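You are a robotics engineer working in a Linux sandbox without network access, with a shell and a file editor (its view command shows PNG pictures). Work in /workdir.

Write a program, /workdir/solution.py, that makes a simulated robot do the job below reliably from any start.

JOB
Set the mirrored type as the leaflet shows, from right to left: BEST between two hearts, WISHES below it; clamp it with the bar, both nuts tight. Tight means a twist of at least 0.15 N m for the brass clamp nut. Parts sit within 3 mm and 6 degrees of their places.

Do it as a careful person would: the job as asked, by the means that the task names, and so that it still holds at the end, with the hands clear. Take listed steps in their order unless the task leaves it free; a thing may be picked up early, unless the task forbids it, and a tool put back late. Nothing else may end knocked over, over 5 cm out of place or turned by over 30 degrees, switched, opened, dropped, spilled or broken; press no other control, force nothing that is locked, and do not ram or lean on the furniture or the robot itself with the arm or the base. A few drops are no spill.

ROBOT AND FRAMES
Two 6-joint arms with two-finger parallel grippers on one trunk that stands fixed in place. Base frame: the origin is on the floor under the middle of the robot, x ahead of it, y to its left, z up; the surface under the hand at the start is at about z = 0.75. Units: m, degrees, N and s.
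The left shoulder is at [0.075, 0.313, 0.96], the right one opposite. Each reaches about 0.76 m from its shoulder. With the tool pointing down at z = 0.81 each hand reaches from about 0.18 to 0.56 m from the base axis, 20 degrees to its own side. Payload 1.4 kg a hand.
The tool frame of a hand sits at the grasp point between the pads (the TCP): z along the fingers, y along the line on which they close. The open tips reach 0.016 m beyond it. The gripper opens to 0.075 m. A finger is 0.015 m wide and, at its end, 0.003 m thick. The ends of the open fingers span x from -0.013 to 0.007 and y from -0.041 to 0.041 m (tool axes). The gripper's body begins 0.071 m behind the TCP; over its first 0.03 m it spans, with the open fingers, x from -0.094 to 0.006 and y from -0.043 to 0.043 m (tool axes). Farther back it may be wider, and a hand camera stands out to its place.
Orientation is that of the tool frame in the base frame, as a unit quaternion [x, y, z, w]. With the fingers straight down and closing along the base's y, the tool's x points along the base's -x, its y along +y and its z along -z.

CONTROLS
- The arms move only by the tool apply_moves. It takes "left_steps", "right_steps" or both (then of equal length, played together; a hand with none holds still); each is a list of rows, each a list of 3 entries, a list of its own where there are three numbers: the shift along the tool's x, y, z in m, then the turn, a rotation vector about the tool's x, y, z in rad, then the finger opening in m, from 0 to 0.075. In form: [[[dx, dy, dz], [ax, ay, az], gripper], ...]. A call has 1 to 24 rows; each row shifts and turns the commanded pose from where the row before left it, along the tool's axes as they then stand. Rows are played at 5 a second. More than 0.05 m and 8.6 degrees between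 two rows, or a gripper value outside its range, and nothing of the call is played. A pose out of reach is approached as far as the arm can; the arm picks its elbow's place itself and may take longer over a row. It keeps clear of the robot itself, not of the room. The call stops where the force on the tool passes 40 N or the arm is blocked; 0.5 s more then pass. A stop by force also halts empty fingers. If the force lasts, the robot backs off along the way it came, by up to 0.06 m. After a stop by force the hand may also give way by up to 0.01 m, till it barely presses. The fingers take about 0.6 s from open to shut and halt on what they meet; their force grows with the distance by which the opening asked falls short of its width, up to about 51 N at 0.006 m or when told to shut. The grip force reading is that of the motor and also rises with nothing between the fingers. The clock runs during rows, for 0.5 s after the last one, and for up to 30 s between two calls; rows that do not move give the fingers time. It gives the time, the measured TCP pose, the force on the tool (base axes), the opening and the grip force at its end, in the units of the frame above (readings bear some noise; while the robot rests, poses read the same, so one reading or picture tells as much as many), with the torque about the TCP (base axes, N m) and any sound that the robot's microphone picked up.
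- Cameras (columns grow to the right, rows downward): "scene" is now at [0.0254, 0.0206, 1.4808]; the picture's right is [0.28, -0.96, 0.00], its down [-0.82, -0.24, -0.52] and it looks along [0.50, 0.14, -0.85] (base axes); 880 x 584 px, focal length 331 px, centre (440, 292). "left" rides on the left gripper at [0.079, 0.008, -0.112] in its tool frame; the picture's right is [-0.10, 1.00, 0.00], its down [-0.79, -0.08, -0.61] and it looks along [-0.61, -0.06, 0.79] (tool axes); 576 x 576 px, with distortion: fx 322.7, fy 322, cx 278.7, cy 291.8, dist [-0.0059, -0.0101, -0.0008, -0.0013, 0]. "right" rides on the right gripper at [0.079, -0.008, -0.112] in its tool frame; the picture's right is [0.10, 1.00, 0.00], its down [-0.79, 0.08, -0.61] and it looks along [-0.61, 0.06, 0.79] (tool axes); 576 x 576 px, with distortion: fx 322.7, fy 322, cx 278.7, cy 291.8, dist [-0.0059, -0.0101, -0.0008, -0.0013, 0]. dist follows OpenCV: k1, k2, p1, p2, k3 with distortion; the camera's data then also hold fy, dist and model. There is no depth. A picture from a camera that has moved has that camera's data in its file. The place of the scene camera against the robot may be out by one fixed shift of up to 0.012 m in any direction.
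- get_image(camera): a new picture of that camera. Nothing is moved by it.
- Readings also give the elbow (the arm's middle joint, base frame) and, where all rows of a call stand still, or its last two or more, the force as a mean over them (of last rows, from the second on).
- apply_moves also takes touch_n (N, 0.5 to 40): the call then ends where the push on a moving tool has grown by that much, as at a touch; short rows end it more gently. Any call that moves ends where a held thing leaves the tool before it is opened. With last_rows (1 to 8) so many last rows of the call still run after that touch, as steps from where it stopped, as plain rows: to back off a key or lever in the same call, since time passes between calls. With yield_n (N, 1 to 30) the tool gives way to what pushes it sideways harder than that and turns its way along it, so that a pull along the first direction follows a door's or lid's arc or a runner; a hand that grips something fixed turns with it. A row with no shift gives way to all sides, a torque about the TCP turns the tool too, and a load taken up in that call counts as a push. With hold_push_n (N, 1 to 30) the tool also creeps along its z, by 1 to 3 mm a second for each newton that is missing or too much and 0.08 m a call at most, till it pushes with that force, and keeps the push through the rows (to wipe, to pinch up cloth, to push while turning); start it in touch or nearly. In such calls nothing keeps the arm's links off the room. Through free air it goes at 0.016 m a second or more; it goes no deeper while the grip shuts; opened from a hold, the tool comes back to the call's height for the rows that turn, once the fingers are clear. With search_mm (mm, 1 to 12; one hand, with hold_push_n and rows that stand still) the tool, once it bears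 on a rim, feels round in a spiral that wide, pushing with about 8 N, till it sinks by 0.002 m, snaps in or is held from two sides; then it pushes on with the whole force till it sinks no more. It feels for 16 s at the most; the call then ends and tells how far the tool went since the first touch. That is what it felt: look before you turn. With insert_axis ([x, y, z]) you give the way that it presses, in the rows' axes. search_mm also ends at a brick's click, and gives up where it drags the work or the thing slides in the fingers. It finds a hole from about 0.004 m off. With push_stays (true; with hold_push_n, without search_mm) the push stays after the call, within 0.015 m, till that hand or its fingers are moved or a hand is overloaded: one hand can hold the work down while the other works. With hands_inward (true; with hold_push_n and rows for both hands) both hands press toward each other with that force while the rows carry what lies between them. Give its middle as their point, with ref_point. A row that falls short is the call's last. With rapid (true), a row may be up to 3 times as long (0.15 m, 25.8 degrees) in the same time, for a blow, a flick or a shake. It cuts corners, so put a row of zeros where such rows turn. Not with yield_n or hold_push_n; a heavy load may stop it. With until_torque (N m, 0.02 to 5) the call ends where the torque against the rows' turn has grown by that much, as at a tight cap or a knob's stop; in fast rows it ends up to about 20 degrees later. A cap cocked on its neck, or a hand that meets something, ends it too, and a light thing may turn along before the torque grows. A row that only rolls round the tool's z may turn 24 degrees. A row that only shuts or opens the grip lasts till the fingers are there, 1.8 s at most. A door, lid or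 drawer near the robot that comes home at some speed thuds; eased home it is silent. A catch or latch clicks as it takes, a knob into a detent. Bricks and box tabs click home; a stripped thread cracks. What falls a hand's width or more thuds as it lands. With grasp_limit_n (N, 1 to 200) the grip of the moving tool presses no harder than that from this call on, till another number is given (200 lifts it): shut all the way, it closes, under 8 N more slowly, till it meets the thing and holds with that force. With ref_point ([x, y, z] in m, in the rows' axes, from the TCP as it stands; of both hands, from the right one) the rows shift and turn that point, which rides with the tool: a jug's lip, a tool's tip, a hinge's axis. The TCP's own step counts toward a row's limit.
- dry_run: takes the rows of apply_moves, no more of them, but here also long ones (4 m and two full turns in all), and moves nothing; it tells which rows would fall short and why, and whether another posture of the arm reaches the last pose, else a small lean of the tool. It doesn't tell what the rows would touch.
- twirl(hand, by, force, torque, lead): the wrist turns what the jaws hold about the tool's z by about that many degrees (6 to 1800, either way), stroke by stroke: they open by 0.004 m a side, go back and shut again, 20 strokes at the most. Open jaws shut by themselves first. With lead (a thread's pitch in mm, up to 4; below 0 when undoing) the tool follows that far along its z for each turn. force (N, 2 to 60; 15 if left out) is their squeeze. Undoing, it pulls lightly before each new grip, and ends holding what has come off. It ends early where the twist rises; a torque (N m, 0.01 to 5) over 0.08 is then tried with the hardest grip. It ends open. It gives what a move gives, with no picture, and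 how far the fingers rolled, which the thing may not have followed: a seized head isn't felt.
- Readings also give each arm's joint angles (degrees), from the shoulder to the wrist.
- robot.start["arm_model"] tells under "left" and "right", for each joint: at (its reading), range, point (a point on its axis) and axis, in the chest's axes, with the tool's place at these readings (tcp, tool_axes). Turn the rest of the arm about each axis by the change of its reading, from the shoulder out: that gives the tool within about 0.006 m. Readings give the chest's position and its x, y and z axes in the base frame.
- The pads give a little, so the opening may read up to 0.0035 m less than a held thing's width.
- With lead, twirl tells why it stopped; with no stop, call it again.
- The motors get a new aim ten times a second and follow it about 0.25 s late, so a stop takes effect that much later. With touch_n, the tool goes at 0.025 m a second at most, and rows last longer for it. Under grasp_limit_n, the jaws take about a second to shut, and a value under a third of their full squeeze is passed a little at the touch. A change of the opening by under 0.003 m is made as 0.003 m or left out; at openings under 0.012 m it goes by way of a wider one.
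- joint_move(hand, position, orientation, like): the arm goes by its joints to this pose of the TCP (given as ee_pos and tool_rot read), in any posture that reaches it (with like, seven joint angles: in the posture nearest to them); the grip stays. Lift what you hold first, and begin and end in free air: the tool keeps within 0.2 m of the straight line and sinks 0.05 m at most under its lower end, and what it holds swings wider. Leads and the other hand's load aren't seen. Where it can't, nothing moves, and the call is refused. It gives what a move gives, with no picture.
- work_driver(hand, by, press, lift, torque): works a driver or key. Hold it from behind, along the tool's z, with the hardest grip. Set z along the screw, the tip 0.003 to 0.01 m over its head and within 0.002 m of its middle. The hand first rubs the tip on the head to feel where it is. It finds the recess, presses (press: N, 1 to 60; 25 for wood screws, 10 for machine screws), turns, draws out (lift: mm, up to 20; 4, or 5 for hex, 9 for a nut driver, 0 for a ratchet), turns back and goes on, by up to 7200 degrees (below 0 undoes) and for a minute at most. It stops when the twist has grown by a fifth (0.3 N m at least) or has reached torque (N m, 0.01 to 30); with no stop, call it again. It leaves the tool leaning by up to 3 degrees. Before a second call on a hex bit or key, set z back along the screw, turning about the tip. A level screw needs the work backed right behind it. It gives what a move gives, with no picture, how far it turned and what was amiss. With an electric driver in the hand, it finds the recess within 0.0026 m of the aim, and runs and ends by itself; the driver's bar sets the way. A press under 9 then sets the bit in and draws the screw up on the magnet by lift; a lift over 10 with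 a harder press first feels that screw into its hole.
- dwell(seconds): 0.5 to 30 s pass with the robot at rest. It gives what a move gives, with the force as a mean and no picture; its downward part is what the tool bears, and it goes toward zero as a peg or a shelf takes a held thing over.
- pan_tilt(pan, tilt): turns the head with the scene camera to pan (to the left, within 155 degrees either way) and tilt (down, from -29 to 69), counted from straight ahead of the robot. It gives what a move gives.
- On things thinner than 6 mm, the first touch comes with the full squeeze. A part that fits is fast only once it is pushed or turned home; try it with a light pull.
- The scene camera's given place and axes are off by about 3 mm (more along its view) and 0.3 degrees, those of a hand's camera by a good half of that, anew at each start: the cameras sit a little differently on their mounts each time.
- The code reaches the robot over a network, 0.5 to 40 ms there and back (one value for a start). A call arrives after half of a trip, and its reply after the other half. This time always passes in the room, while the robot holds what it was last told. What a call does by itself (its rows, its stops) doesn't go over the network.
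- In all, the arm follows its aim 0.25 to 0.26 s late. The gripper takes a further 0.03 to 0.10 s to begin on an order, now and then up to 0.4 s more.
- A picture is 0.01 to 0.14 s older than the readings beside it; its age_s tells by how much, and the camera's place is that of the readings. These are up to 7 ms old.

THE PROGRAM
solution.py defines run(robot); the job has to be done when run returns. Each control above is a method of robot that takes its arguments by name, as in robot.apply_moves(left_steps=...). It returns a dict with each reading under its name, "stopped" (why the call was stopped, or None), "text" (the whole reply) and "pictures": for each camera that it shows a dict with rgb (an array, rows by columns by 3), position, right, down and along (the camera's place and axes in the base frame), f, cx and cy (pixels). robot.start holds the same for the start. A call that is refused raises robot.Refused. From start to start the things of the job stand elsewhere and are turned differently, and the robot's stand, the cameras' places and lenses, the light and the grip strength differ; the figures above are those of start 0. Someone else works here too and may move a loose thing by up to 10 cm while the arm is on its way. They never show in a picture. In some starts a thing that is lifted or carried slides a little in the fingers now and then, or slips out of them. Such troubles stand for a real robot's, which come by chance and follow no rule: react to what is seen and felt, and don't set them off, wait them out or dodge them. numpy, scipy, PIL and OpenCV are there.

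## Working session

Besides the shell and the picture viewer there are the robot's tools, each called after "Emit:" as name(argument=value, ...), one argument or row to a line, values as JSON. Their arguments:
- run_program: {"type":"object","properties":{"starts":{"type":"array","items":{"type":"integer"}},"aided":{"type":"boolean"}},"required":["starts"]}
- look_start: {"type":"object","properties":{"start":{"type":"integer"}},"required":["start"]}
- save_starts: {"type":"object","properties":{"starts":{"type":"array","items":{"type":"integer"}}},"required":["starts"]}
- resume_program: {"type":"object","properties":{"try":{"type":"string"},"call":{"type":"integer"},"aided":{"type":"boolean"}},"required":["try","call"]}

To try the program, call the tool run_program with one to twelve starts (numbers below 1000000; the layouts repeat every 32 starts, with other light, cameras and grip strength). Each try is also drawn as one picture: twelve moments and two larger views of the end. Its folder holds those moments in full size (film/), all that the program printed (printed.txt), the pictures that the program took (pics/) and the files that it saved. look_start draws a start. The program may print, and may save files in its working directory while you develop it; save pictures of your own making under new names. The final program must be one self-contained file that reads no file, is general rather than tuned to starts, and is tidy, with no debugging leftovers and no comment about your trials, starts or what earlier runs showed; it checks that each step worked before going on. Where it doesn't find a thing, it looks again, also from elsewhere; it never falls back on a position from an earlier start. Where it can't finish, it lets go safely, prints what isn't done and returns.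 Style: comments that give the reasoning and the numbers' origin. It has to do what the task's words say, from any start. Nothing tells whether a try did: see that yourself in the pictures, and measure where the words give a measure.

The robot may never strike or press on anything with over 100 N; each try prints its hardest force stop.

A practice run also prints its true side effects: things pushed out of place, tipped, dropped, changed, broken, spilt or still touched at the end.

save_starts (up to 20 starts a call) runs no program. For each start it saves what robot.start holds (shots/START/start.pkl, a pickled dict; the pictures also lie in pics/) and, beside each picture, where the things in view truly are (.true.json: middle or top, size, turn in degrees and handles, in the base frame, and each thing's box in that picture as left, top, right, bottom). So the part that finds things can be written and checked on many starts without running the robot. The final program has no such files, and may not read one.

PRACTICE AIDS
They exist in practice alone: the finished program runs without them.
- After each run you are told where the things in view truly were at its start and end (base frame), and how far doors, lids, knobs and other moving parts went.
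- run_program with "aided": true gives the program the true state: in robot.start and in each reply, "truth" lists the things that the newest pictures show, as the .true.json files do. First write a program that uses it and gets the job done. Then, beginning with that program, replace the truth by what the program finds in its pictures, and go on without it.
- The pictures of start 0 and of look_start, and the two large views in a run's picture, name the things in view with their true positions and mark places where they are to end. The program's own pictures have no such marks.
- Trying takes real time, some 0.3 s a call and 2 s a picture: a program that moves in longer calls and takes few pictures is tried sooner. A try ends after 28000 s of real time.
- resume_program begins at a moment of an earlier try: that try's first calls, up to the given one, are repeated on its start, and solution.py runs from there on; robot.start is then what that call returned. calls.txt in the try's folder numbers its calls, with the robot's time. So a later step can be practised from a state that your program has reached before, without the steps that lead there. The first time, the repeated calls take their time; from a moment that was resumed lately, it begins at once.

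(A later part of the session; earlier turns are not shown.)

```bash
cd /workdir && cat src/l_handle.py && cat src/j_find.py
```

```text
# ---------------------------------------------------------------- taking and putting down

HELD_MERIT = 0.5      # the support from which a held part counts as seen; most have 0.6 to 0.8


class Changed(Failure):
    """A part isn't where or what it was thought to be, so the plan is made anew."""


class Lost(Failure):
    """A part has to be looked for anew."""

    def __init__(self, part, why="isn't where it should be"):
        super().__init__(f"the {part.name} {why}")
        self.part = part


def check_place(view, world, part, reach=0.014):
    """Finds the part anew in a close view. Returns the support."""
    trace(view)
    moves = np.column_stack([square(reach, 1 * MM), np.zeros(len(square(reach, 1 * MM)))])
    poses = np.array([pose(about(EZ, turn) @ part.pose[:3, :3], part.pose[:3, 3]) for turn in range(-15, 16, 5)])
    scores = sweep([view], type(part), poses, moves) - 0.04 * np.linalg.norm(moves, axis=1) / reach
    starts = [part.pose] + [shifted(poses[k], moves[scores[k].argmax()]) for k in np.argsort(-scores.max(1))[:3]]
    if isinstance(part, Bar):      # its long edges fit as well after it has been moved lengthwise
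        starts.append(slid([view], part.pose, 110))
    trials = []
    for start in starts:
        trial = copy.copy(part)
        trial.pose = start
        # One view tells little about the range; the height is known better from what the part lies on.
        trials.append((refine(trial, [view], loose(3 - 2.2 * np.abs(start[2, :3]), 2 + 4 * np.abs(start[2, :3]))), trial))
    merit, trial = max(trials, key=lambda t: t[0])
    if merit > 0.5:
        part.pose, part.glyph, part.evidence, part.merit = settled(trial, world), trial.glyph, trial.evidence, merit
        if isinstance(part, Nut):
            read_face(part, view)
    return merit


def descend(hand, T, gap=None, heights=(0.025, 0.012, 0.0)):
    for height in heights:
        hand.steer(lifted(T, height), gap)


def take(move, world, part):
    hand, before, glyph = move.hand, part.pose, part.glyph
    hand.failures.append(before @ move.approach)      # till it has worked
    hand.travel(lifted(before @ move.approach, HOVER), world, min(OPEN, move.width + 0.035))
    part.screens = world.type_boxes
    if check_place(hand.look(), world, part) < 0.5:
        raise Lost(part)
    if isinstance(part, Nut):      # keep the grip's heading, whatever the turn of the fitted frame
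        spins = np.array([part.pose @ pose(about(EZ, turn)) for turn in range(0, 360, 3)])
        part.pose = spins[np.argmin([angle(spin, before) for spin in spins])]
    T = part.pose @ move.approach
    spare = world.clearance(np.array([T, lifted(T, 0.015)]), move.width + move.slack, [part]).min()
    if (part.glyph != glyph or angle(before, part.pose) > 12 or distance(before, part.pose) > 0.02
            or hand.room(T) < 4 or spare < -1.5 * MM):
        if part.glyph != glyph or angle(before, part.pose) > 12:      # the grip wasn't at fault
            hand.failures.pop()
        raise Changed(f"the {part.name} lies otherwise than it seemed")
    descend(hand, T, move.width + move.slack)
    if distance(hand.pose, T) > 3 * MM:
        hand.steer(T)
    off = inv(T) @ hand.pose
    dbg('   reached', off[:3, 3] * 1000)
    if distance(hand.pose, T) > 4 * MM:      # the fingers have come down on something
        raise Lost(part)
    hand.play([0.0] * 3)
    if isinstance(part, Block) and move.width + 2.5 * MM < hand.opening < 2 * FOOT_HALF * MM:
        # They have caught its foot. The joints' friction eats about half of this rise.
        hand.play([move.width + SLACK] * 2 + hand.line(hand.aim, lifted(hand.aim, 7 * MM), 0.003))
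        off = inv(T) @ hand.pose
        dbg('   foot; again', off[:3, 3] * 1000)
        hand.play([0.0] * 3)
    if not -4 * MM < hand.opening - move.width < 2.5 * MM:
        dbg('   opening', hand.opening)
        let_go(hand, max(move.width, hand.opening))
        raise Lost(part)
    # The fingers centre the part and turn it square to them; the rest stays as it was reached.
    hand.grip = move.grip @ pose(rotation(rotvec(off[:3, :3]) * EY), off[:3, 3] * [1, 0, 1])
    hand.part, hand.width, hand.felt, part.screens = part, move.width, False, ()
    world.parts.remove(part)
    hand.failures.pop()
    hand.go(lifted(hand.aim, HOVER), shift=0.02)
    check_held(hand, hand.look(), world)


def check_held(hand, view, world):
    """Fits the grip to the view, and returns the support. Between the flat pads a part may slide by
    some millimetres, but it keeps its turn, which one picture tells far worse than the taking did."""
    part, grip = copy.copy(hand.part), hand.grip
    if not hand.holding:
        raise Failure(f"the {part.name} has slipped out of the {hand.name} hand")
    view = copy.copy(view)
    view.free, view.nearness = np.ones_like(view.free), None
    trace(view)
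    half = hand.width / MM / 2
    fingers = placed(view.tool, [box((-60, side * (half + 0.3), -60), (6.5, side * (half + 9), 16)) for side in (-1, 1)])
    part.pose, part.screens = view.tool @ inv(grip), fingers + world.type_boxes
    eye = apply(inv(part.pose), view.camera[:3, 3])
    across = unit(np.cross(grip[:3, 1], eye - apply(grip, 0.01 * EZ)))
    axes = np.stack([across, grip[:3, 1], np.cross(across, grip[:3, 1])], 1)      # the last one toward the camera
    edges = part.edges(eye)
    if len(edges) < 25:
        return 0.0
    moves = square(9, 0.4)
    moves = moves[np.abs(moves[:, 1]) < 3]
    places = apply(part.pose, moves @ axes[:, :2].T * MM)
    shifts = np.rint(view.project(places) - view.project(part.pose[:3, 3])).astype(int)
    scores = nearness(view, apply(part.pose, edges[:, :3]), edges[:, 3:6] @ part.pose[:3, :3].T, shifts).mean(0) / 255
    part.pose = pose(part.pose[:3, :3], places[np.argmax(scores - np.abs(moves) @ [0.004, 0.01])])
    part.pose = fit_pose([view], part.edges, part.pose, loose((1, 1, 0.01 if hand.felt else 2), 0.01), (3, 2, 2), axes=axes)[0]
    merit = support(part, [view])
    if merit > HELD_MERIT:
        hand.grip = inv(part.pose) @ view.tool
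    return merit


def feel_range(hand, over):
    """A part that lands so many mm too high has slid in the fingers along the camera's sight, which
    a picture hardly shows. Landings scatter by 0.7 mm."""
    if abs(over) > 1.5:
        sight = unit(TIP * EZ - hand.mount[:3, 3])
        hand.grip, hand.felt = hand.grip @ pose(pos=-sight * np.clip(over / max(-hand.pose[2, :3] @ sight, 0.4), -5, 8) * MM), True
        dbg('   felt', over)


def let_go(hand, width, slack=SLACK):
    """Takes the load off the arm, opens and rises."""
    hand.go(hand.biased(hand.pose))
    hand.play([], width + slack)
    if hand.opening > hand.gap + 0.8 * MM:      # they overshoot as they open, and have come back onto a block's foot
        hand.play([], hand.opening + 4 * MM)
    hand.part = None
    hand.go(lifted(hand.aim, HOVER), shift=0.015)


def set_aside(hand, world):
    """A move that puts what the hand holds down on the desk in any stance."""
    places, costs = stopovers(world, hand.part)
    if isinstance(hand.part, Nut):      # in any turn about its axis
        places = (places[:, None] @ [pose(about(EZ, turn)) for turn in range(0, 360, 15)]).reshape(-1, 4, 4)
        costs = np.repeat(costs, 24)
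    tools = places @ hand.grip
    costs = costs + strain(hand, tools)
    near = np.flatnonzero(np.isfinite(costs))
    # Where the fingers stick out under the part, they come down on the desk before it does.
    for height in (3 * MM, 8 * MM) if len(near) else ():
        total = costs[near] + crowding(world, lifted(tools[near], height), hand.width + SLACK, hand.part)
        if np.isfinite(total.min()):
            return Move(total.min(), hand, hand.grip, hand.grip, hand.width, SLACK, *places[[near[total.argmin()]] * 2])
    raise Failure(f"there is no place to put the {hand.part.name} down")


def put_down(move, world):
    hand, part = move.hand, move.hand.part
    hand.travel(lifted(move.release @ hand.grip, HOVER), world)
    check_held(hand, hand.look(), world)
    T = move.release @ hand.grip
    descend(hand, T, heights=(0.025, 0.012, 0.003))
    hand.play([hand.bearing(T, T[:3, 3], -push * EZ) for push in (0, 1.5, 2.5)])
    part.pose = move.stopover
    world.parts.append(part)
    let_go(hand, move.width)
    hand.play([], min(OPEN, move.width + 0.035))
    if check_place(hand.look(), world, part) < 0.5:
        raise Lost(part)
# ---------------------------------------------------------------- finding parts in pictures

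REACH_PX = 4.0      # an edge this far from the model's no longer counts
BORDER = 50         # pixels round the maps, so that a shifted model may hang over


def trace(view):
    """Gives the view its sharp edges, and for 8 directions a map of the nearness (0 to 255) of one."""
    if view.nearness is not None:
        return
    weighted = view.channels[..., :2] * np.float32([1.0, 0.85])
    gx, gy = (cv2.Sobel(weighted, cv2.CV_32F, *d, scale=0.125) for d in ((1, 0), (0, 1)))
    size = np.hypot(gx, gy)
    # A shadow's slope stays when it is blurred; a real edge's falls to half.
    sharp = size - np.hypot(cv2.GaussianBlur(gx, (0, 0), 2.0), cv2.GaussianBlur(gy, (0, 0), 2.0))
    warm = sharp[..., 1] > sharp[..., 0]
    gx, gy, sharp = (np.where(warm, a[..., 1], a[..., 0]) for a in (gx, gy, sharp))
    grain = np.median(np.abs(sharp[view.free > 0])) * np.maximum(1.0, 90 / view.smooth[..., 1])
    view.edges = (cv2.Canny((gx * 4000).astype(np.int16), (gy * 4000).astype(np.int16), 60, 120, L2gradient=True) > 0) \
        & (sharp > 0.004 + 2.0 * grain) & (view.free > 0)
    direction = np.arctan2(gy, gx) / (np.pi / 8)
    maps = []
    for k in range(8):
        far = cv2.distanceTransform((~(view.edges & (np.abs((direction - k + 4) % 8 - 4) < 1.1))).astype(np.uint8), cv2.DIST_L2, 3)
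        maps.append(np.where(view.free > 0, 255 * np.maximum(0, 1 - far / REACH_PX), UNKNOWN).astype(np.uint8))
    view.nearness = np.pad(maps, ((0, 0), (BORDER, BORDER), (BORDER, BORDER)), constant_values=UNKNOWN)


UNKNOWN = 100      # what a hidden edge counts: more than bare wood, less than a match


def nearness(view, points, tangents, shifts):
    """The nearness of a like edge for each point and each shift in whole pixels."""
    px = view.project(points)
    along = view.project(points + 0.2 * MM * tangents) - px
    bins = np.rint(np.arctan2(along[:, 1], along[:, 0]) / (np.pi / 8) + 4).astype(int) % 8
    _, h, w = view.nearness.shape
    x, y = np.clip(np.rint(px).astype(int) + BORDER, 0, [w - 1, h - 1]).T
    return view.nearness.take(((bins * h + y) * w + x)[:, None] + (shifts[:, 1] * w + shifts[:, 0]), mode="clip")


def square(reach, step):
    line = np.arange(-int(reach / step + 1e-6), int(reach / step + 1e-6) + 1) * step
    return np.stack(np.meshgrid(line, line), -1).reshape(-1, 2)


def sweep(views, kind, poses, moves):
    """How well the kind's outline fits in each of the poses, shifted by each of the moves."""
    total, count, middle = np.zeros((len(poses), len(moves))), np.zeros(len(poses)), poses[:, :3, 3].mean(0)
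    for view in views:
        eyes = np.einsum("nij,ni->nj", poses[:, :3, :3], view.camera[:3, 3] - poses[:, :3, 3])
        which, edge = np.nonzero(kind.visible(kind.coarse, eyes[:, None]))
        points, tangents = (np.einsum("nij,nj->ni", poses[which, :3, :3], kind.coarse[edge, k:k + 3]) for k in (0, 3))
        shifts = np.rint(view.project(middle + moves) - view.project(middle)).astype(int)
        values = nearness(view, points + poses[which, :3, 3], tangents, shifts)
        total += np.add.reduceat(values, np.searchsorted(which, np.arange(len(poses))), dtype=np.uint16)
        count += np.bincount(which, minlength=len(poses))
    return total / count[:, None] / 255


# The face is sampled 7 mm beyond the letter: cut off by a poor pose, a T would read as I and an E as F.
FACE_STEP = 0.5 * MM
FACE_LINE = (np.arange(68) - 33.5) * FACE_STEP
FACE = np.stack(np.broadcast_arrays(FACE_LINE[:, None], FACE_LINE[None, :], 14.6 * MM), -1)
LETTER = np.s_[16:-16, 16:-16]      # the part of it that has to be in sight


def letter_template(outlines):
    sheet = np.full((42 * 8, 38 * 8), 255, np.uint8)      # 21 by 19 mm of the face, drawn 8 times as fine
    cv2.fillPoly(sheet, [np.rint(o[:, 1::-1] / FACE_STEP * 8 + [151.5, 167.5]).astype(np.int32) for o in outlines], 0)
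    return cv2.GaussianBlur(cv2.resize(sheet, (38, 42), interpolation=cv2.INTER_AREA).astype(np.float32), (0, 0), 1.1)


TEMPLATES = {name: letter_template(outlines) for name, outlines in OUTLINES.items()}


def letter_match(face, glyph):
    """The match at shifts of a quarter step, fine enough for the H, whose crossbar is 0.3 mm off its middle."""
    return cv2.resize(cv2.matchTemplate(face, TEMPLATES[glyph], cv2.TM_CCOEFF_NORMED), None, fx=4, fy=4, interpolation=cv2.INTER_CUBIC)


def read_letter(T, views):
    """The glyph, its match (1 is perfect), the pose with the glyph the right way up, and the weight of
    the evidence; the weight is 0 where no view shows the face. Seen at under 24 degrees, a W blurs into a heart."""
    names, matches, weight = list(TEMPLATES), np.zeros((2, len(TEMPLATES))), 0.0
    for view in views:
        sight = apply(inv(T), view.camera[:3, 3]) - EZ * LETTER_TOP * MM
        px = view.project(apply(T, FACE))
        if unit(sight)[2] > 0.4 and view.sees(px[LETTER], 1).mean() > 0.95:
            face = view.sample(view.smooth[..., 1], px)
            trust = (unit(sight)[2] * 0.2 / np.linalg.norm(sight)) ** 2
            matches += trust * np.array([[letter_match(image, name).max() for name in names] for image in (face, face[::-1, ::-1].copy())])
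            weight += trust
    turned, best = np.unravel_index(matches.argmax(), matches.shape)
    return names[best], matches.max() / max(weight, 1e-6), T @ HALF_TURN if turned else T, weight


def relief(T, view):
    """How far, in percent, the brightness on this face of a nut strays from an even slope between its
    hole and its rim, wherever within 4 mm that is least. The plain face has 1 to 5, the collar 8 to 20."""
    spokes = np.array([ring(radius, 5, 60)[:, :3] for radius in np.arange(5, 9.6, 0.25)])
    light = np.log(view.sample(view.smooth[..., 1], view.project(apply(T, spokes + (square(4.2 * MM, 0.7 * MM) @ [EX, EY])[:, None, None]))))
    light = sum(np.roll(light, k, 2) for k in range(-3, 4)) / 7
    return 100 * np.percentile(np.abs((light[:, :-8] + light[:, 8:]) / 2 - light[:, 4:-4]).max(1), 75, axis=1).min()


def read_face(nut, view):
    """Turns the nut's frame over if this close view shows that its collar is on the other side."""
    eye = apply(inv(nut.pose), view.camera[:3, 3])
    T = nut.pose if eye[2] > 0 else nut.pose @ FLIP
    if abs(unit(eye)[2]) > 0.45 and view.sees(view.project(apply(T, ring(9, 5, 12)[:, :3]))).all():
        dbg('   relief %.1f' % relief(T, view), eye[2] > 0, nut.evidence)
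        nut.pose = nut.pose @ nut.weigh(np.sign(eye[2]) * np.clip(6.5 - relief(T, view), -4, 4))


def support(part, views):
    """How well the views bear the part out, from 0 to 1: the share of its edges that show. Each view
    may be off by 2 pixels."""
    total, count, shifts = 0.0, 0.0, square(2, 1)
    for view in views:
        edges = part.edges(apply(inv(part.pose), view.camera[:3, 3]))
        edges = edges[view.sees(view.project(apply(part.pose, edges[:, :3])))]
        if len(edges) < 25:
            continue
        values = nearness(view, apply(part.pose, edges[:, :3]), edges[:, 3:6] @ part.pose[:3, :3].T, shifts) / 255
        shares = np.clip(2.2 * values - 0.9, 0, 1).mean(0)
        total, count = total + shares.max() * len(edges), count + len(edges)
    return total / (count + 8)


def slid(views, T, reach=12):
    """A bar's pose, moved lengthwise by up to reach mm to where its ends fit best."""
    along = np.arange(-reach, reach + 0.1, 0.5)
    poses = np.array([T @ pose(pos=y * MM * EY) for y in along])
    return poses[np.argmax(sweep(views, Bar, poses, np.zeros((1, 3)))[:, 0] - 0.0005 * np.abs(along))]


def refine(part, views, sigma=loose(3, 8), radii=(4, 3, 2)):
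    """Fits the part's pose, reads a block's letter, and returns the support."""
    prior = part.pose
    part.pose = fit_pose(views, part.edges, part.pose, sigma, radii)[0]
    if isinstance(part, Bar):
        part.pose = fit_pose(views, part.edges, slid(views, part.pose), sigma, (3, 2))[0]
    if isinstance(part, Block):
        glyph, match, T, weight = read_letter(part.pose, views)
        # Right readings match by 0.9 or so, wrong ones by up to 0.76.
        if weight > max(0.1, 1.2 * part.evidence) and match > 0.77:
            part.glyph, part.evidence = glyph, weight
            part.pose = fit_pose(views, part.edges, T, sigma, (3, 2), prior=prior @ inv(part.pose) @ T)[0]
        elif weight > 0.5 and match < 0.7:
            return support(part, views) - 0.15
    return support(part, views)


def plain_floor(world, point):
    """The floor's height, or None where a part could lean on a step."""
    floors = world.floor(point + square(0.012, 0.012) @ [EX, EY])
    return None if np.ptp(floors) else floors[0]


def settled(part, world):
    """The part's pose, made to lie exactly in a stance that it is near. A nut's tilt may show 15
    degrees off, so it counts only beside a step."""
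    T, within = part.pose.copy(), 8
    if isinstance(part, Nut):      # it looks the same in any turn about its axis, so x is made level
        x = unit(np.cross(EZ, T[:3, 2]) + 1e-3 * np.cross(T[:3, 1], T[:3, 2]))
        T[:3, :3] = np.stack([x, np.cross(T[:3, 2], x), T[:3, 2]], 1)
        within = 20 if plain_floor(world, T[:3, 3]) else 8
    for (stance, _), mirror in itertools.product(part.stances, SIGNS):
        level = stance[2] * [*mirror[:2], 1]
        if T[2, :3] @ level > np.cos(np.radians(within)):
            T[:3, :3] = T[:3, :3] @ rotation(np.cross(level, T[2, :3]))
    return T


def resting(kind, R, spot, floor):
    return pose(R, [spot[0], spot[1], floor - (kind.hull @ R[2]).min()])


def resting_poses(kind, world, spot, reach, step=10):
    """How a part of this kind can lie near the spot: flat, or leaning on an edge."""
    x, y, _ = apply(inv(world.chase), spot)
    beyond = {(-1, 0): -0.065 - x, (1, 0): x - 0.125, (0, 1): y - 0.33, (0, -1): -0.33 - y}
    floors = [(z, np.eye(3)) for z in np.unique(world.floor(spot + square(0.7 * reach, 0.7 * reach) @ [EX, EY]))]
    for out, gap in beyond.items():
        if gap == max(beyond.values()) and abs(gap - 0.012) < reach:
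            axis = world.chase[:3, :3] @ np.cross(EZ, [*out, 0])
            floors += [(DESK_Z, about(axis, tilt)) for tilt in ((23,) if kind is Block else (25, 47))]
    if (np.abs([x, y]) < CHASE_HALF).all():      # with one edge in a pocket, or on the type
        floors += [(CHASE_Z - 5 * MM, world.chase[:3, :3] @ about(sign * axis, 20) @ world.chase[:3, :3].T)
                   for axis in (EX, EY) for sign in (1, -1)]
    poses = []
    for (z, lean), (stance, period) in itertools.product(floors, kind.stances):
        for yaw in range(0, max(period, 1), step):
            R = lean @ about(EZ, yaw) @ stance
            poses.append(resting(kind, R, spot, z))
    return np.array(poses)


def showing(views, spot, most=4):
    """The views that show the spot's surroundings, the most complete and nearest first."""
    around = spot + np.column_stack([square(0.02, 0.01), np.zeros(25)])
    seen = [(view.sees(view.project(around)).mean(), np.linalg.norm(view.camera[:3, 3] - spot), view) for view in views]
    return [view for share, away, view in sorted(seen, key=lambda s: s[1] / (s[0] + 0.01) ** 2) if share > 0.6 and away < 0.42][:most]


def reread(block, views, world):
    """Corrects a letter that these views, two or more, show to be another."""
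    views, trial = showing(views, block.pose[:3, 3]), copy.copy(block)
    trial.glyph, trial.evidence = None, 0.0
    for view in views:
        trace(view)
    if len(views) > 1 and refine(trial, views) > 0.55 and trial.glyph not in (None, block.glyph):
        dbg('   reread', block.name, trial.name)
        block.pose, block.glyph, block.evidence = settled(trial, world), trial.glyph, trial.evidence


def warmth(part, views):
    """The colour that the part shows. Wood and brass are warm; patterns in the carpet or the paper aren't."""
    inner = apply(part.pose, 0.7 * part.hull)
    return np.median([np.percentile(np.log(view.sample(view.smooth, view.project(inner))) @ MIX[:, 1], 60) for view in views])


def identify(views, world, spot, kinds=(Block, Nut), reach=0.018):
    """The part that fits best near the spot, and its support."""
    views, best = showing(views, spot), (0.0, None)
    moves = np.column_stack([square(reach, 2 * MM), np.zeros(len(square(reach, 2 * MM)))])
    for kind in kinds if views else ():
        poses = resting_poses(kind, world, spot, reach)
        scores = sweep(views, kind, poses, moves)
        tried = []
        for k in np.argsort(-scores.max(1)):
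            T = shifted(poses[k], moves[scores[k].argmax()])
            if scores[k].max() < max(0.42, scores.max() - 0.1) or len(tried) == (6 if kind is Block else 2):
                break
            if all(min(angle(T, other), angle(T @ HALF_TURN, other)) > 13 or distance(T, other) > 6 * MM for other in tried):
                tried.append(T)
                part = kind(T)
                part.screens = world.type_boxes
                merit = refine(part, views) * (warmth(part, views) > kind.warmth)
                best = max(best, (merit, part), key=lambda b: b[0])
    return best


def clutter(view, world, parts):
    """The length of unexplained edge per area round each pixel, in 1/pixel."""
    trace(view)
    clean = view.without(world.scenery)
    # The chase is grey but for its arrow, so what is warmer in colour there lies on it.
    top = view.without(placed(world.chase, [box((-44, -124, -1), (44, 124, 0))]), 0).free < view.free
    if top.any():
        warm = np.log(view.smooth[top]) @ MIX[:, 1]
        top[top] = warm > np.percentile(warm, 10) + 0.4
        clean.free |= cv2.dilate(top.astype(np.uint8), np.ones((7, 7), np.uint8)) & view.free
        clean.hide(apply(world.chase, ARROW), 6)
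    for part in parts:
        clean.hide(apply(part.pose, part.hull), 5)
    for line in world.lines:
        local = apply(inv(view.camera), line)
        cv2.polylines(clean.free, [np.rint(view.pixels(local[local[:, 2] > 0.03])).astype(np.int32)], False, 0, 9)
    return cv2.GaussianBlur((view.edges * clean.free).astype(np.float32), (0, 0), 11)


def discover(views, world, spots, log=None):
    """Adds to the world the parts that the views show near these spots."""
    cells = np.unique(np.rint((spots[:, None, :2] + square(0.02, 0.004)).reshape(-1, 2) / 0.004), axis=0) * 0.004
    cells = cells @ [EX, EY]
    cells = cells[apply(inv(world.chase), cells)[:, 0] > DESK_FRONT + 0.008]
    cells[:, 2] = np.maximum(world.floor(cells) + 0.009, DESK_Z + 0.018)
    pixels = [view.project(cells) for view in views]
    ranges = np.array([np.linalg.norm(cells - view.camera[:3, 3], axis=1) for view in views])
    seen = np.array([view.sees(px, 10) for view, px in zip(views, pixels)]) & (ranges < 0.42)
    untried, found, busy = np.ones(len(cells), bool), [], None
    for _ in range(40):
        if busy is None:
            busy = np.array([view.sample(clutter(view, world, world.parts), px) * view.focal[0] for view, px in zip(views, pixels)])
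            busy = (np.sqrt(busy / ranges * MM) * seen).sum(0) ** 2 / (seen.sum(0) + 0.2) ** 2
        best = np.argmax(busy * untried)
        if busy[best] * untried[best] < 0.03:
            break
        merit, part = identify(views, world, cells[best])
        apart = part is not None and all(distance(part.pose, other.pose) > 0.016 for other in world.parts)
        if log is not None: log.append((busy[best], cells[best], merit, part, apart))
        if merit > 0.55 and apart:
            part.pose = settled(part, world)
            lying = resting(part, part.pose[:3, :3], part.pose[:3, 3], plain_floor(world, part.pose[:3, 3]) or 0.0)
            part.pose = lying if distance(lying, part.pose) < 4.5 * MM else part.pose
            part.merit = merit - 0.1 * sum(distance(part.pose, doubt) < 0.012 for doubt in world.doubts)
            world.parts.append(part)
            found.append(part)
            busy = None
        untried &= np.linalg.norm(cells - cells[best], axis=1) > 0.014
    return found
```

```bash
cd /workdir && cat src/y_job.py && cat src/k_plan.py
```

```text
# ---------------------------------------------------------------- the job

class Missing(Failure):
    """A part hasn't turned up in any search."""


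def anywhere(part):
    """The costs of going home for a part that only has to get out of the way."""
    return np.zeros((len(HANDS),) + GRIPS[type(part)].costs.shape)


class Job:
    def __init__(self, robot):
        self.robot, self.world = robot, None
        self.hands = [Hand(robot, name) for name in HANDS]
        self.busy = None
        self.unsure = False                   # whether something has gone wrong since the studs were seen
        self.searches = 0                     # of the whole desk
        self.tried = collections.Counter()    # how often a hand has taken a block to a pocket

    def use(self, hand):
        """Only one arm is over the desk's middle at a time."""
        for other in self.hands:
            if other is not hand:
                other.park(self.world)
        if hand is not None and hand is not self.busy:
            hand.reply = max((one.reply for one in self.hands), key=lambda reply: reply["clock"])
            hand.resync()
        self.busy = hand

    def prepare(self):
        for hand in self.hands:
            hand.play(hand.swing(hand.q, hand.joints(hand.parking)[0]))
            hand.parked = True
        self.world = World(find_chase(self.robot))
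        for hand in self.hands:
            self.use(hand)
            calibrate(hand, self.world)

    def look_at(self, spots, most):
        """Views of these spots, each taken with the arm on its side."""
        views, middle = [], self.world.chase[1, 3] / 2
        self.world.unseen = placed(self.world.chase, [box((-250, -420, -50), (190, 420, 22))])
        try:
            for hand in sorted(self.hands, key=lambda h: h.parked):
                own = spots[(spots[:, 1] - middle) * hand.side >= 0]
                if len(own) > 0.2 * len(spots):
                    self.use(hand)
                    hand.tag = 'survey'
                    views += look_over(hand, self.world, own, most=most)
        finally:
            self.world.unseen = []
        return views

    def search(self, spots, most=12):
        views = self.look_at(spots, most)
        for part in self.world.parts:
            if isinstance(part, Block) and not part.home:
                reread(part, views, self.world)
        found = discover(views, self.world, spots)
        dbg('   found', [(p.name, '%.2f' % p.merit, ((inv(self.world.chase) @ p.pose)[:2, 3] * 1000).round().astype(int).tolist()) for p in found])
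        return found

    def search_desk(self):
        """The first search leaves out the chase, and each one the leaflet."""
        spots = desk_grid(self.world.chase, (-0.23, 0.16), (-0.39, 0.39))
        x, y, _ = apply(inv(self.world.chase), spots).T
        self.searches += 1
        self.search(spots[((x < 0.11) | (y < 0.17)) & ((np.abs(x) > 0.06) | (np.abs(y) > 0.13) | (self.searches > 1))])

    def search_near(self, point):
        """Someone may have moved a thing by 10 cm, and a dropped one rolls about as far."""
        x, y, _ = apply(inv(self.world.chase), point)
        self.search(desk_grid(self.world.chase, (max(x - 0.12, -0.24), min(x + 0.12, 0.17)), (y - 0.12, y + 0.12)), most=5)

    def loose(self, kind, glyph=None):
        """The parts that may be the wanted one: unread blocks are stood up till the letter shows.
        Where there is none, or only a doubtful one, the desk is searched again."""
        while True:
            parts = [part for part in self.world.parts if isinstance(part, kind) and not part.home]
            sure = [part for part in parts if part.merit > 0.45]
            for some in (sure, parts)[:1 + (self.searches > 3)]:
                wanted = [part for part in some if part.glyph == glyph] or [part for part in some if part.glyph is None]
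                if wanted:
                    return wanted
            if self.searches > 5:
                raise Missing(f"no {glyph or kind.__name__.lower()} was found")
            self.search_desk()

    def search_bar(self):
        """The head's camera shows roughly where it is, and a hand's camera how it lies."""
        for pan, tilt in HEAD_AIMS:
            self.use(None)
            self.robot.pan_tilt(pan=pan, tilt=tilt)
            overview = View(self.robot.get_image(camera="scene")["pictures"]["scene"])
            ends = spot_bar(overview, self.world)
            # Each end may lie on the desk, on the board, on the rests or on the type.
            options = [[overview.on_plane(end, CHASE_Z + z * MM) for z in (0, -17, -8, 28)] for end in ends]
            bar = fit_bar(self.look_at(np.linspace(options[0][0], options[1][0], 9), 4), self.world,
                          [bar_between(a, b) for a, b in itertools.product(*options)])
            dbg('   bar %.2f' % bar.merit, (inv(self.world.chase) @ bar.pose)[:3, 3] * 1000, bar.pose[:3, 1], bar.pose[:3, 2])
            if bar.merit > 0.5:
                self.world.parts.append(bar)
                return bar
        raise Failure("the bar was not found")

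    def recover(self, failure):
        """Frees the busy hand and finds out where the part in question is now."""
        hand, lost, where, self.unsure = self.busy, None, None, True
        over_chase = hand is not None and self.world.floor(hand.pose[:3, 3]) > BOARD_Z
        if isinstance(failure, Lost):
            lost, where = failure.part, failure.part.pose[:3, 3]
            self.world.parts.remove(lost)
            self.world.doubts.append(lost.pose)
        if hand is not None:
            if hand.part is not None and not hand.holding:
                lost, where, hand.part = hand.part, hand.pose[:3, 3], None
            if hand.part is None and hand.gap == 0:
                hand.play([max(hand.opening, 0.02) + SLACK])
            if hand.pose[2, 3] < CHASE_Z + 0.06:
                hand.go(lifted(hand.aim, HOVER), shift=0.015)
            if hand.part is not None:
                put_down(set_aside(hand, self.world), self.world)
        if over_chase:      # blocks may have been pushed out of their pockets, or something may lie there
            self.proofread()
            self.search(apply(self.world.chase, POCKETS), 4)
        if lost is not None and not isinstance(lost, Bar):
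            self.search_near(where)

    def attempt(self, step, moves, failures=8):
        """Repeats a step till it reports that it is done, or has had so many moves or failures."""
        for _ in range(moves):
            try:
                if step():
                    return
            except Changed as changed:
                dbg('   changed:', changed)
            except Failure as failure:
                failures -= 1
                if failures < 0 or isinstance(failure, Missing):
                    raise
                for _ in range(3):
                    dbg('   FAIL:', failure)
                    try:
                        self.recover(failure)
                        break
                    except Failure as again:
                        failure = again
        raise Failure("it took too many moves")

    def bring(self, parts, homing, direct=True):
        """Makes the best next move with one of these parts. Returns the hand if it now holds the part
        ready to go home, or None after a stopover."""
        moves = [(plan(self.hands, self.world, part, homing(part), direct), part) for part in parts]
        move, part = min(moves, key=lambda m: m[0].cost + 10 * max(0.0, 0.65 - m[1].merit))
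        if not np.isfinite(move.cost):
            raise Lost(part, "is out of reach")
        C = self.world.chase
        dbg('##', part.name, move.hand.name, 'cost %.2f' % move.cost, 'at', ((inv(C) @ part.pose)[:3, 3] * 1000).round(), 'up', part.pose[2, :3], 'z', (part.pose @ move.approach)[2, :3], 'w %.1f' % (move.width * 1000), 'home' if move.stopover is None else ('stop', ((inv(C) @ move.stopover)[:2, 3] * 1000).round(), move.release[2, :3]), 't=%d' % max(h.reply['clock'] for h in self.hands))
        self.use(move.hand)
        move.hand.tag = 'take'
        take(move, self.world, part)
        dbg('   took %.2f' % part.merit, (inv(move.hand.grip) @ move.grip)[:3, 3] * 1000, '%.1f' % angle(move.hand.grip, move.grip), move.hand.opening)
        if move.stopover is None:
            return move.hand
        move.hand.tag = 'put'
        put_down(move, self.world)
        dbg('   put', part.name, '%.2f' % part.merit, (part.pose - move.stopover)[:3, 3] * 1000, '%.1f' % angle(part.pose, move.stopover))
        return None

    # ---- the steps; each call makes one move and tells whether the step is done

    def fetch(self):
        """Parts behind the board can't be reached past the set type, so they come to the front first."""
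        later = copy.copy(self.world)
        later.behind = later.behind + [one for k in range(12) for one in placed(later.chase @ seat(k), Block.shape)]
        for part in self.world.parts:
            wanted = not isinstance(part, Bar) and part.glyph in TEXT + [None] and part.merit > 0.6
            if wanted and apply(inv(later.chase), part.pose[:3, 3])[0] > CHASE_HALF[0]:
                now, then = (grip_costs(self.hands, world, part, part.pose).min() for world in (self.world, later))
                if np.isfinite(now) and then > now + 0.3:
                    self.bring([part], anywhere, direct=False)
                    return False
        return True

    def clear(self):
        """Takes off the chase what has fallen onto it or has left its pocket."""
        for part in self.world.parts:
            place = apply(inv(self.world.chase), part.pose[:3, 3])
            if not part.home and not isinstance(part, Bar) and (np.abs(place[:2]) < CHASE_HALF).all():
                self.bring([part], anywhere, direct=False)
                return False
        return True

    def fill(self):
        """Sets the first block that is missing; in the end all are looked over once more."""
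        if not self.clear():
            return False
        empty = [k for k in range(12) if k not in self.world.type]
        if not empty:
            return self.proofread()
        k = empty[0]
        tried = np.array([1.5 * self.tried[hand, k] for hand in self.hands]).reshape(-1, 1, 1, 1)
        hand = self.bring(self.loose(Block, TEXT[k]), lambda part: setting_costs(self.hands, self.world, part, k) + tried)
        if hand is not None:
            hand.tag = 'set%d' % k
            self.tried[hand, k] += 1
            set_block(hand, self.world, k)
            hand.tag = 'proof'
            hand.travel(shifted(hand.aim, 0.015 * EZ - 0.11 * EX), self.world)
            misses = type_misses(aligned([hand.look()], self.world, hand), self.world)
            dbg('   SET', k, truth_of(hand, self.world.chase, k))
            if k not in misses or max(misses.values()) > LETTER_PLAY:
                self.proofread()
            checkpoint(self, 'fill%d' % k)
        return False

    def proofread(self):
        """Looks at the type from several sides, and tells whether all of it sits in its pockets.
        A block that doesn't is loose again."""
        world = self.world
        views = aligned(self.look_at(apply(world.chase, POCKETS)[list(world.type)], 4), world, self.busy) if world.type else []
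        doubtful = [world.type[k] for k, miss in type_misses(views, world).items() if miss > LETTER_PLAY]
        for block in doubtful:
            block.home = False
        for block in doubtful:
            block.merit = find_displaced(views, world, block)
            home = world.seen @ seat(block.pocket)
            dbg('   displaced', block.name, block.pocket, '%.2f' % block.merit, (inv(home) @ block.pose)[:3, 3] * 1000, np.degrees(rotvec((inv(home) @ block.pose)[:3, :3])))
        gone = [block for block in doubtful if block.merit <= 0.5]
        world.parts = [part for part in world.parts if part not in gone]
        if gone:
            self.search_near(np.mean([block.pose[:3, 3] for block in gone], 0))
        return all(block.home for block in doubtful)

    def clamp(self):
        bar = next((part for part in self.world.parts if isinstance(part, Bar)), None) or self.search_bar()
        if bar.home:
            return self.check_bar(bar)
        costs = []
        for _ in range(2):
            bar.pose = bar.pose @ OTHER_END
            costs.append((grip_costs(self.hands, self.world, bar, bar.pose) + laying_costs(self.hands, self.world, bar)).min())
        bar.pose = bar.pose @ OTHER_END if costs[0] < costs[1] else bar.pose
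        hand = self.bring([bar], lambda part: laying_costs(self.hands, self.world, part))
        if hand is not None:
            hand.tag = 'bar'
            lay_bar(hand, self.world)
        return False

    def check_bar(self, bar):
        """An end that has stayed on its stud's tip lies 19 mm too high."""
        self.world.parts.remove(bar)
        views = self.look_at(apply(self.world.chase, [[0, y * STUD_Y, 0] for y in (-1, -0.8, 0.8, 1)]), 2)
        starts = [self.world.chase @ over_studs(side, BAR_SEAT, tilt) for side, tilt in ((1, 0), (1, 5), (-1, 5))]
        seen = fit_bar(views, self.world, starts)
        ends = apply(inv(self.world.chase) @ seen.pose, [NEAR_HOLE, apply(OTHER_END, NEAR_HOLE)]) / MM
        dbg('   bar check %.2f' % seen.merit, ends.ravel(), truth(self.busy, 'bar'))
        if seen.merit > 0.4 and ends[:, 2].max() < BAR_SEAT + 8 and np.abs(np.abs(ends[:, :2]) - [0, STUD_Y / MM]).max() < 5:
            self.world.parts.append(bar)
            return True
        if seen.merit > 0.5:
            self.world.parts.append(seen)
        return False

    def nut_on(self, side):
        """The nut on this stud, if any. A nut that has left the fingers may well sit on its thread."""
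        stud = self.world.chase @ on_stud(side, NUT_CAUGHT)
        near = [part for part in self.world.parts if isinstance(part, Nut) and distance(part.pose, stud) < 0.03]
        known = next((nut for nut in near if nut.home), None)
        if known is not None or not self.unsure:
            return known
        views = aligned(self.look_at(apply(stud, ring(15, 1, 6)[:, :3]), 3), self.world, self.busy)
        if not views:
            raise Failure("the stud couldn't be seen")
        nut = see_nut(views, self.world, side)
        if nut is not None:
            self.world.parts = [part for part in self.world.parts if part not in near] + [nut]
        return nut

    def screw(self, side, tight):
        """One nut alone would lever the bar up on the other side, so the first is only run down at first."""
        nut = self.nut_on(side)
        if nut is not None and not nut.home:
            self.bring([nut], anywhere, direct=False)
            return False
        self.unsure = False
        if nut is None:
            hand = self.bring(self.loose(Nut), lambda part: starting_costs(self.hands, self.world, part, side))
            if hand is not None:
                hand.tag = 'nut'
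                start_nut(hand, self.world, side)
            return False
        if nut.twist < TIGHT:
            hand, grip, length = choose_strokes(self.hands, self.world, nut)
            dbg('## turn', side, hand.name, length, grip[:3, 2], grip[:3, 3] * 1000, 't=%d' % max(h.reply['clock'] for h in self.hands))
            self.use(hand)
            hand.tag = 'turn'
            nut.height = max(nut.height, NUT_SEAT - 1)
            turn_nut(hand, self.world, nut, grip, length, NUT_SEAT + (-3 if tight else 0.4))
        if nut.twist < 0.8 * TIGHT and (tight or nut.height > NUT_SEAT + 0.5):
            raise Lost(nut, "doesn't get tight")
        nut.twists = ()      # the other nut may yet take its load off
        return True

    # ---- the job's parts

    def survey(self):
        self.search_bar()
        self.search_desk()
        self.attempt(self.fetch, 14)

    def set_type(self):
        self.attempt(self.fill, 90, 25)

    def lay_bar(self):
        self.attempt(self.clamp, 20)

    def tighten(self):
        for side, tight in ((-1, False), (1, True), (-1, True)):
            self.attempt(lambda: self.screw(side, tight), 20)

    def finish(self):
        """Puts down what is still held and takes both hands out of the way."""
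        if self.world is not None:
            if self.busy is not None and (self.busy.part is not None or self.busy.gap == 0):
                self.recover(None)
            self.use(None)
# ---------------------------------------------------------------- choosing grips and stopovers
# A part that lies on its side, points the wrong way or is on the wrong arm's side can't go home in
# one grip. It is then put down on the free desk in front of the board and taken anew.

HOVER = 0.045          # from here a grip is looked at; it clears a block of 30 mm
GRIP_STEP = 10         # degrees between the grips round one closing line
TIP = 17 * MM          # from the TCP to the fingertips
SLACK = 12 * MM        # how much wider than a part the fingers come down


def upward(tools):
    """The steepest way up that keeps a part between the open fingers."""
    closing = tools[..., :3, 1]
    return unit(EZ - closing * closing[..., 2:])


def lifted(tools, by):
    tools = tools.copy()
    tools[..., :3, 3] += by * upward(tools)
    return tools


def finger_room(tools, gap, boxes):
    """The distance between the fingers' ends, taken closely, and the boxes."""
    fingers = np.concatenate([finger_points(gap, side, range(17, -14, -3)) for side in (-1, 1)])
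    return gaps(fingers @ np.swapaxes(tools[..., :3, :3], -1, -2) + tools[..., None, :3, 3], boxes, 0.01).min(-1)


class Grips:
    """All grips on one kind of part: tool poses in its frame by jaw, turn and variant."""

    def __init__(self, kind):
        jaws = [jaw._replace(closing=sign * jaw.closing) for sign in (1, -1) for jaw in kind.jaws]
        variants = list(itertools.product(enumerate(kind.depths), kind.asides, kind.tips))
        self.usual = len(kind.asides) * len(kind.tips)      # the second depth, square and in the middle
        self.tools = np.zeros((len(jaws), 360 // GRIP_STEP, len(variants), 4, 4))
        self.costs = np.zeros(self.tools.shape[:3])
        self.widths, self.leans = np.array([jaw.width * MM for jaw in jaws]), np.array([jaw.lean for jaw in jaws])
        for j, jaw in enumerate(jaws):
            for k in range(self.tools.shape[1]):
                approach = about(jaw.closing, k * GRIP_STEP) @ (-EZ if jaw.closing[2] == 0 else EX)
                T = pose(np.stack([np.cross(jaw.closing, approach), jaw.closing, approach], 1), jaw.middle * MM)
                self.tools[j, k] = [pose(about(EY, tip)) @ T @ pose(pos=[aside * MM, 0, depth * MM - TIP])
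                                    for (_, depth), aside, tip in variants]
            # The fingers must not meet the part anywhere but on those faces, as on a block's foot.
            clear = finger_room(self.tools[j], self.widths[j] + (6 + 0.1 * max(kind.tips)) * MM, kind.shape) > 2.8 * MM
            self.costs[j] = np.where(clear & [abs(aside) <= jaw.aside for _, aside, _ in variants], jaw.cost, np.inf)
        self.costs += [0.12 * rank ** 1.5 + 0.02 * abs(aside) + 0.3 * (abs(aside) > 6) + 0.03 * abs(tip) for (rank, _), aside, tip in variants]


GRIPS = {kind: Grips(kind) for kind in (Block, Nut, Bar)}


def strain(hand, tools, lean=52):
    """The cost of reaching these tool poses from above; one more grip would cost 1."""
    cost = np.full(tools.shape[:-2], np.inf)
    steep = tools[..., 2, 2] < -np.cos(np.radians(lean))
    room = np.minimum(hand.room(tools[steep]), hand.room(lifted(tools[steep], HOVER)) + 3)
    cost[steep] = np.where(room > 6, 0.8 * np.clip((22 - room) / 16, 0, 1) ** 2 + 0.4 * (1 + tools[steep][:, 2, 2]), np.inf)
    return cost


def obliqueness(hand, tools):
    """The sine of the angle between the vertical and the camera's sight to the fingertips. A picture
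    tells a held part's range only to 2 mm, and this share of that goes sideways."""
    return np.sqrt(1 - (tools[..., 2, :3] @ unit(hand.mount[:3, 3] - TIP * EZ)) ** 2)


def crowding(world, tools, gap, part):
    """The cost of what stands near these tool poses and the way down to them."""
    spare = np.min([world.clearance(lifted(tools, by), gap, [part], limit=0.012) for by in (0, 0.012, 0.026, HOVER)], 0)
    return np.where(spare > 0, 0.6 * np.clip(1 - spare / (4 * MM), 0, 1) ** 2, np.inf)


def grip_costs(hands, world, part, T, slack=SLACK, besides=0.0):
    """For the part at pose T, by hand, jaw, turn and variant, on top of the costs besides."""
    grips = GRIPS[type(part)]
    tools = T @ grips.tools
    costs = np.array([strain(hand, tools) for hand in hands]) + grips.costs + besides
    for j, width in enumerate(grips.widths):
        open_to = np.isfinite(costs[:, j]).any(0)
        if open_to.any():
            costs[:, j, open_to] += crowding(world, tools[j, open_to], width + slack, part)
    return costs


def stopovers(world, part, count=10):
    """Poses in which the part could be put down, at the freest spots, and what each costs."""
    spots = desk_grid(world.chase, (-0.18, -0.12), (-0.27, 0.27))
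    others = np.array([other.pose[:2, 3] for other in world.parts if other is not part] + [[0, 0]])
    length = [0, 0.2 if isinstance(part, Bar) else 0]
    near = np.linalg.norm(np.maximum(np.abs(spots[:, None, :2] - others) - length, 0), axis=2).min(1)
    crowd = np.where(near > 0.045, np.clip((0.11 - near) / 0.06, 0, 1) ** 2, np.inf)
    order = crowd + np.abs(spots[:, 1] - world.chase[1, 3])
    poses, costs = [], []
    for _ in range(count):
        best = order.argmin()
        order = order + 0.3 * np.exp(-(np.linalg.norm(spots - spots[best], axis=1) / 0.04) ** 2)
        if isinstance(part, Nut):
            turns = [(about(EX, flip), 0.0) for flip in (0, 180)]
            turns += [(about(EZ, yaw) @ about(EX, 90), 0.3) for yaw in range(0, 360, 30)]      # halfway in turning it over
        elif isinstance(part, Bar):
            turns = [(world.chase[:3, :3] @ about(EZ, yaw), 0.0) for yaw in (0, 180)]
        else:
            stances = [(np.eye(3), 0.0)] + [(about(axis, sign * tilt), 0.3) for axis, tilt in ((EX, 90), (EY, 100.4)) for sign in (1, -1)]
            turns = [(about(EZ, yaw) @ stance, cost) for stance, cost in stances for yaw in range(0, 360, 30)]
        poses += [resting(part, R, spots[best], DESK_Z) for R, _ in turns]
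        costs += [crowd[best] + cost for _, cost in turns]
    return np.array(poses), np.array(costs)


class Move:
    """One grip. The fingers come down at approach, wider than the part by slack, and turn it square to
    them, which gives grip. The part goes home if stopover is None, else it is let go at release to lie there."""

    def __init__(self, cost, hand, approach, grip, width, slack=SLACK, stopover=None, release=None):
        self.cost, self.hand, self.approach, self.grip, self.width, self.slack = cost, hand, approach, grip, width, slack
        self.stopover, self.release = stopover, release


def taking_costs(hands, world, part):
    """Of each grip on the part as it lies, and the slack for it. In a narrow gap the fingers come down
    with half of that. Where a hand has failed before, another grip is preferred."""
    wide, narrow = (grip_costs(hands, world, part, part.pose, SLACK / share) + share for share in (1, 2))
    costs, tools = np.minimum(wide, narrow), part.pose @ GRIPS[type(part)].tools
    for h, hand in enumerate(hands):
        for T in hand.failures:
            alike = np.exp(4 * ((tools[..., :3, :3] * T[:3, :3]).sum((-1, -2)) - 3))      # a third at 30 degrees
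            costs[h] += 0.5 * alike * (np.linalg.norm(tools[..., :3, 3] - T[:3, 3], axis=-1) < 0.025)
    return costs, np.where(narrow < wide, SLACK / 2, SLACK)


def plan(hands, world, part, homing, direct=True):
    """The first move of the cheapest sequence; homing gives the cost of going home with each grip.
    A block whose letter isn't known yet has to stand upright on the desk first."""
    grips = GRIPS[type(part)]
    squared = np.repeat(grips.tools[:, :, ::len(part.tips)], len(part.tips), 2)
    unread = isinstance(part, Block) and part.glyph is None
    # Once a nut is in the hand, any of its jaws may be counted as any other.
    alike = np.eye(len(grips.widths), dtype=bool) | isinstance(part, Nut)
    places, place_costs = stopovers(world, part)
    upright = np.abs(places[:, 2, 2]) > 0.99
    # At a stopover only the reach and the desk are weighed at first, for one variant of each grip.
    tools = places[:, None, None] @ grips.tools[:, :, grips.usual]
    points, keep = gripper_points(0.035)
    above = np.array([(T[..., 2, :3] @ points[::3].T - keep[::3]).min(-1) + T[..., 2, 3] > DESK_Z - 2 * MM for T in tools])
    there = np.array([np.where(above, strain(hand, tools), np.inf) for hand in hands], np.float32)
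    # Letting go with a lean is like holding the part by a neighbouring turn of the same jaw.
    steps = np.arange(-4, 5)
    limits = np.where(upright[:, None], grips.leans, np.minimum(grips.leans, GRIP_STEP))[..., None]
    leaning = np.array([np.roll(there, -step, -1) + place_costs[:, None, None]
                        + np.where(abs(step) * GRIP_STEP <= limits, 0.5 * (step * GRIP_STEP / (limits + 1)) ** 2, np.inf)
                        for step in steps], np.float32)
    putting, there = leaning.min(0), there + grips.costs.min(-1) + 1
    remaining = np.where(upright | (not unread), (there + homing.min(-1)[:, None]).min((0, 2, 3)), np.inf)
    for _ in range(3):
        onward = (putting + remaining[:, None, None]).min(1)
        onward = np.stack([onward[:, same].min(1) for same in alike], 1)
        remaining = np.minimum(remaining, (there + onward[:, None]).min((0, 2, 3)))

    taking, slack = taking_costs(hands, world, part)
    costs = taking + homing + (0 if direct and not unread else np.inf)
    h, j, k, v = np.unravel_index(costs.argmin(), costs.shape)
    best = Move(costs.min(), hands[h], grips.tools[j, k, v], squared[j, k, v], grips.widths[j], slack[h, j, k, v])
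    bounds = taking + onward[..., None]
    for h, j, k, v in zip(*np.unravel_index(np.argsort(bounds, None)[:80], bounds.shape)):
        if bounds[h, j, k, v] >= best.cost - 0.05:
            break
        ahead, grip = np.where(alike[j], leaning[:, h, :, :, k] + remaining[:, None], np.inf), squared[j, k, v]
        s, p, i = np.unravel_index(np.argsort(ahead, None)[:16], ahead.shape)
        lying, releases = (np.array([resting(part, T[:3, :3] @ grip[:3, :3].T, spot, DESK_Z) for T, spot in zip(ends, places[p, :3, 3])])
                           for ends in (tools[p, i, k], tools[p, i, (k + steps[s]) % tools.shape[2]]))
        costs = taking[h, j, k, v] + ahead[s, p, i] + crowding(world, releases @ grip, grips.widths[j] + SLACK, part)
        if costs.min() < best.cost:
            best = Move(costs.min(), hands[h], grips.tools[j, k, v], grip, grips.widths[j], slack[h, j, k, v],
                        lying[costs.argmin()], releases[costs.argmin()])
    return best
```

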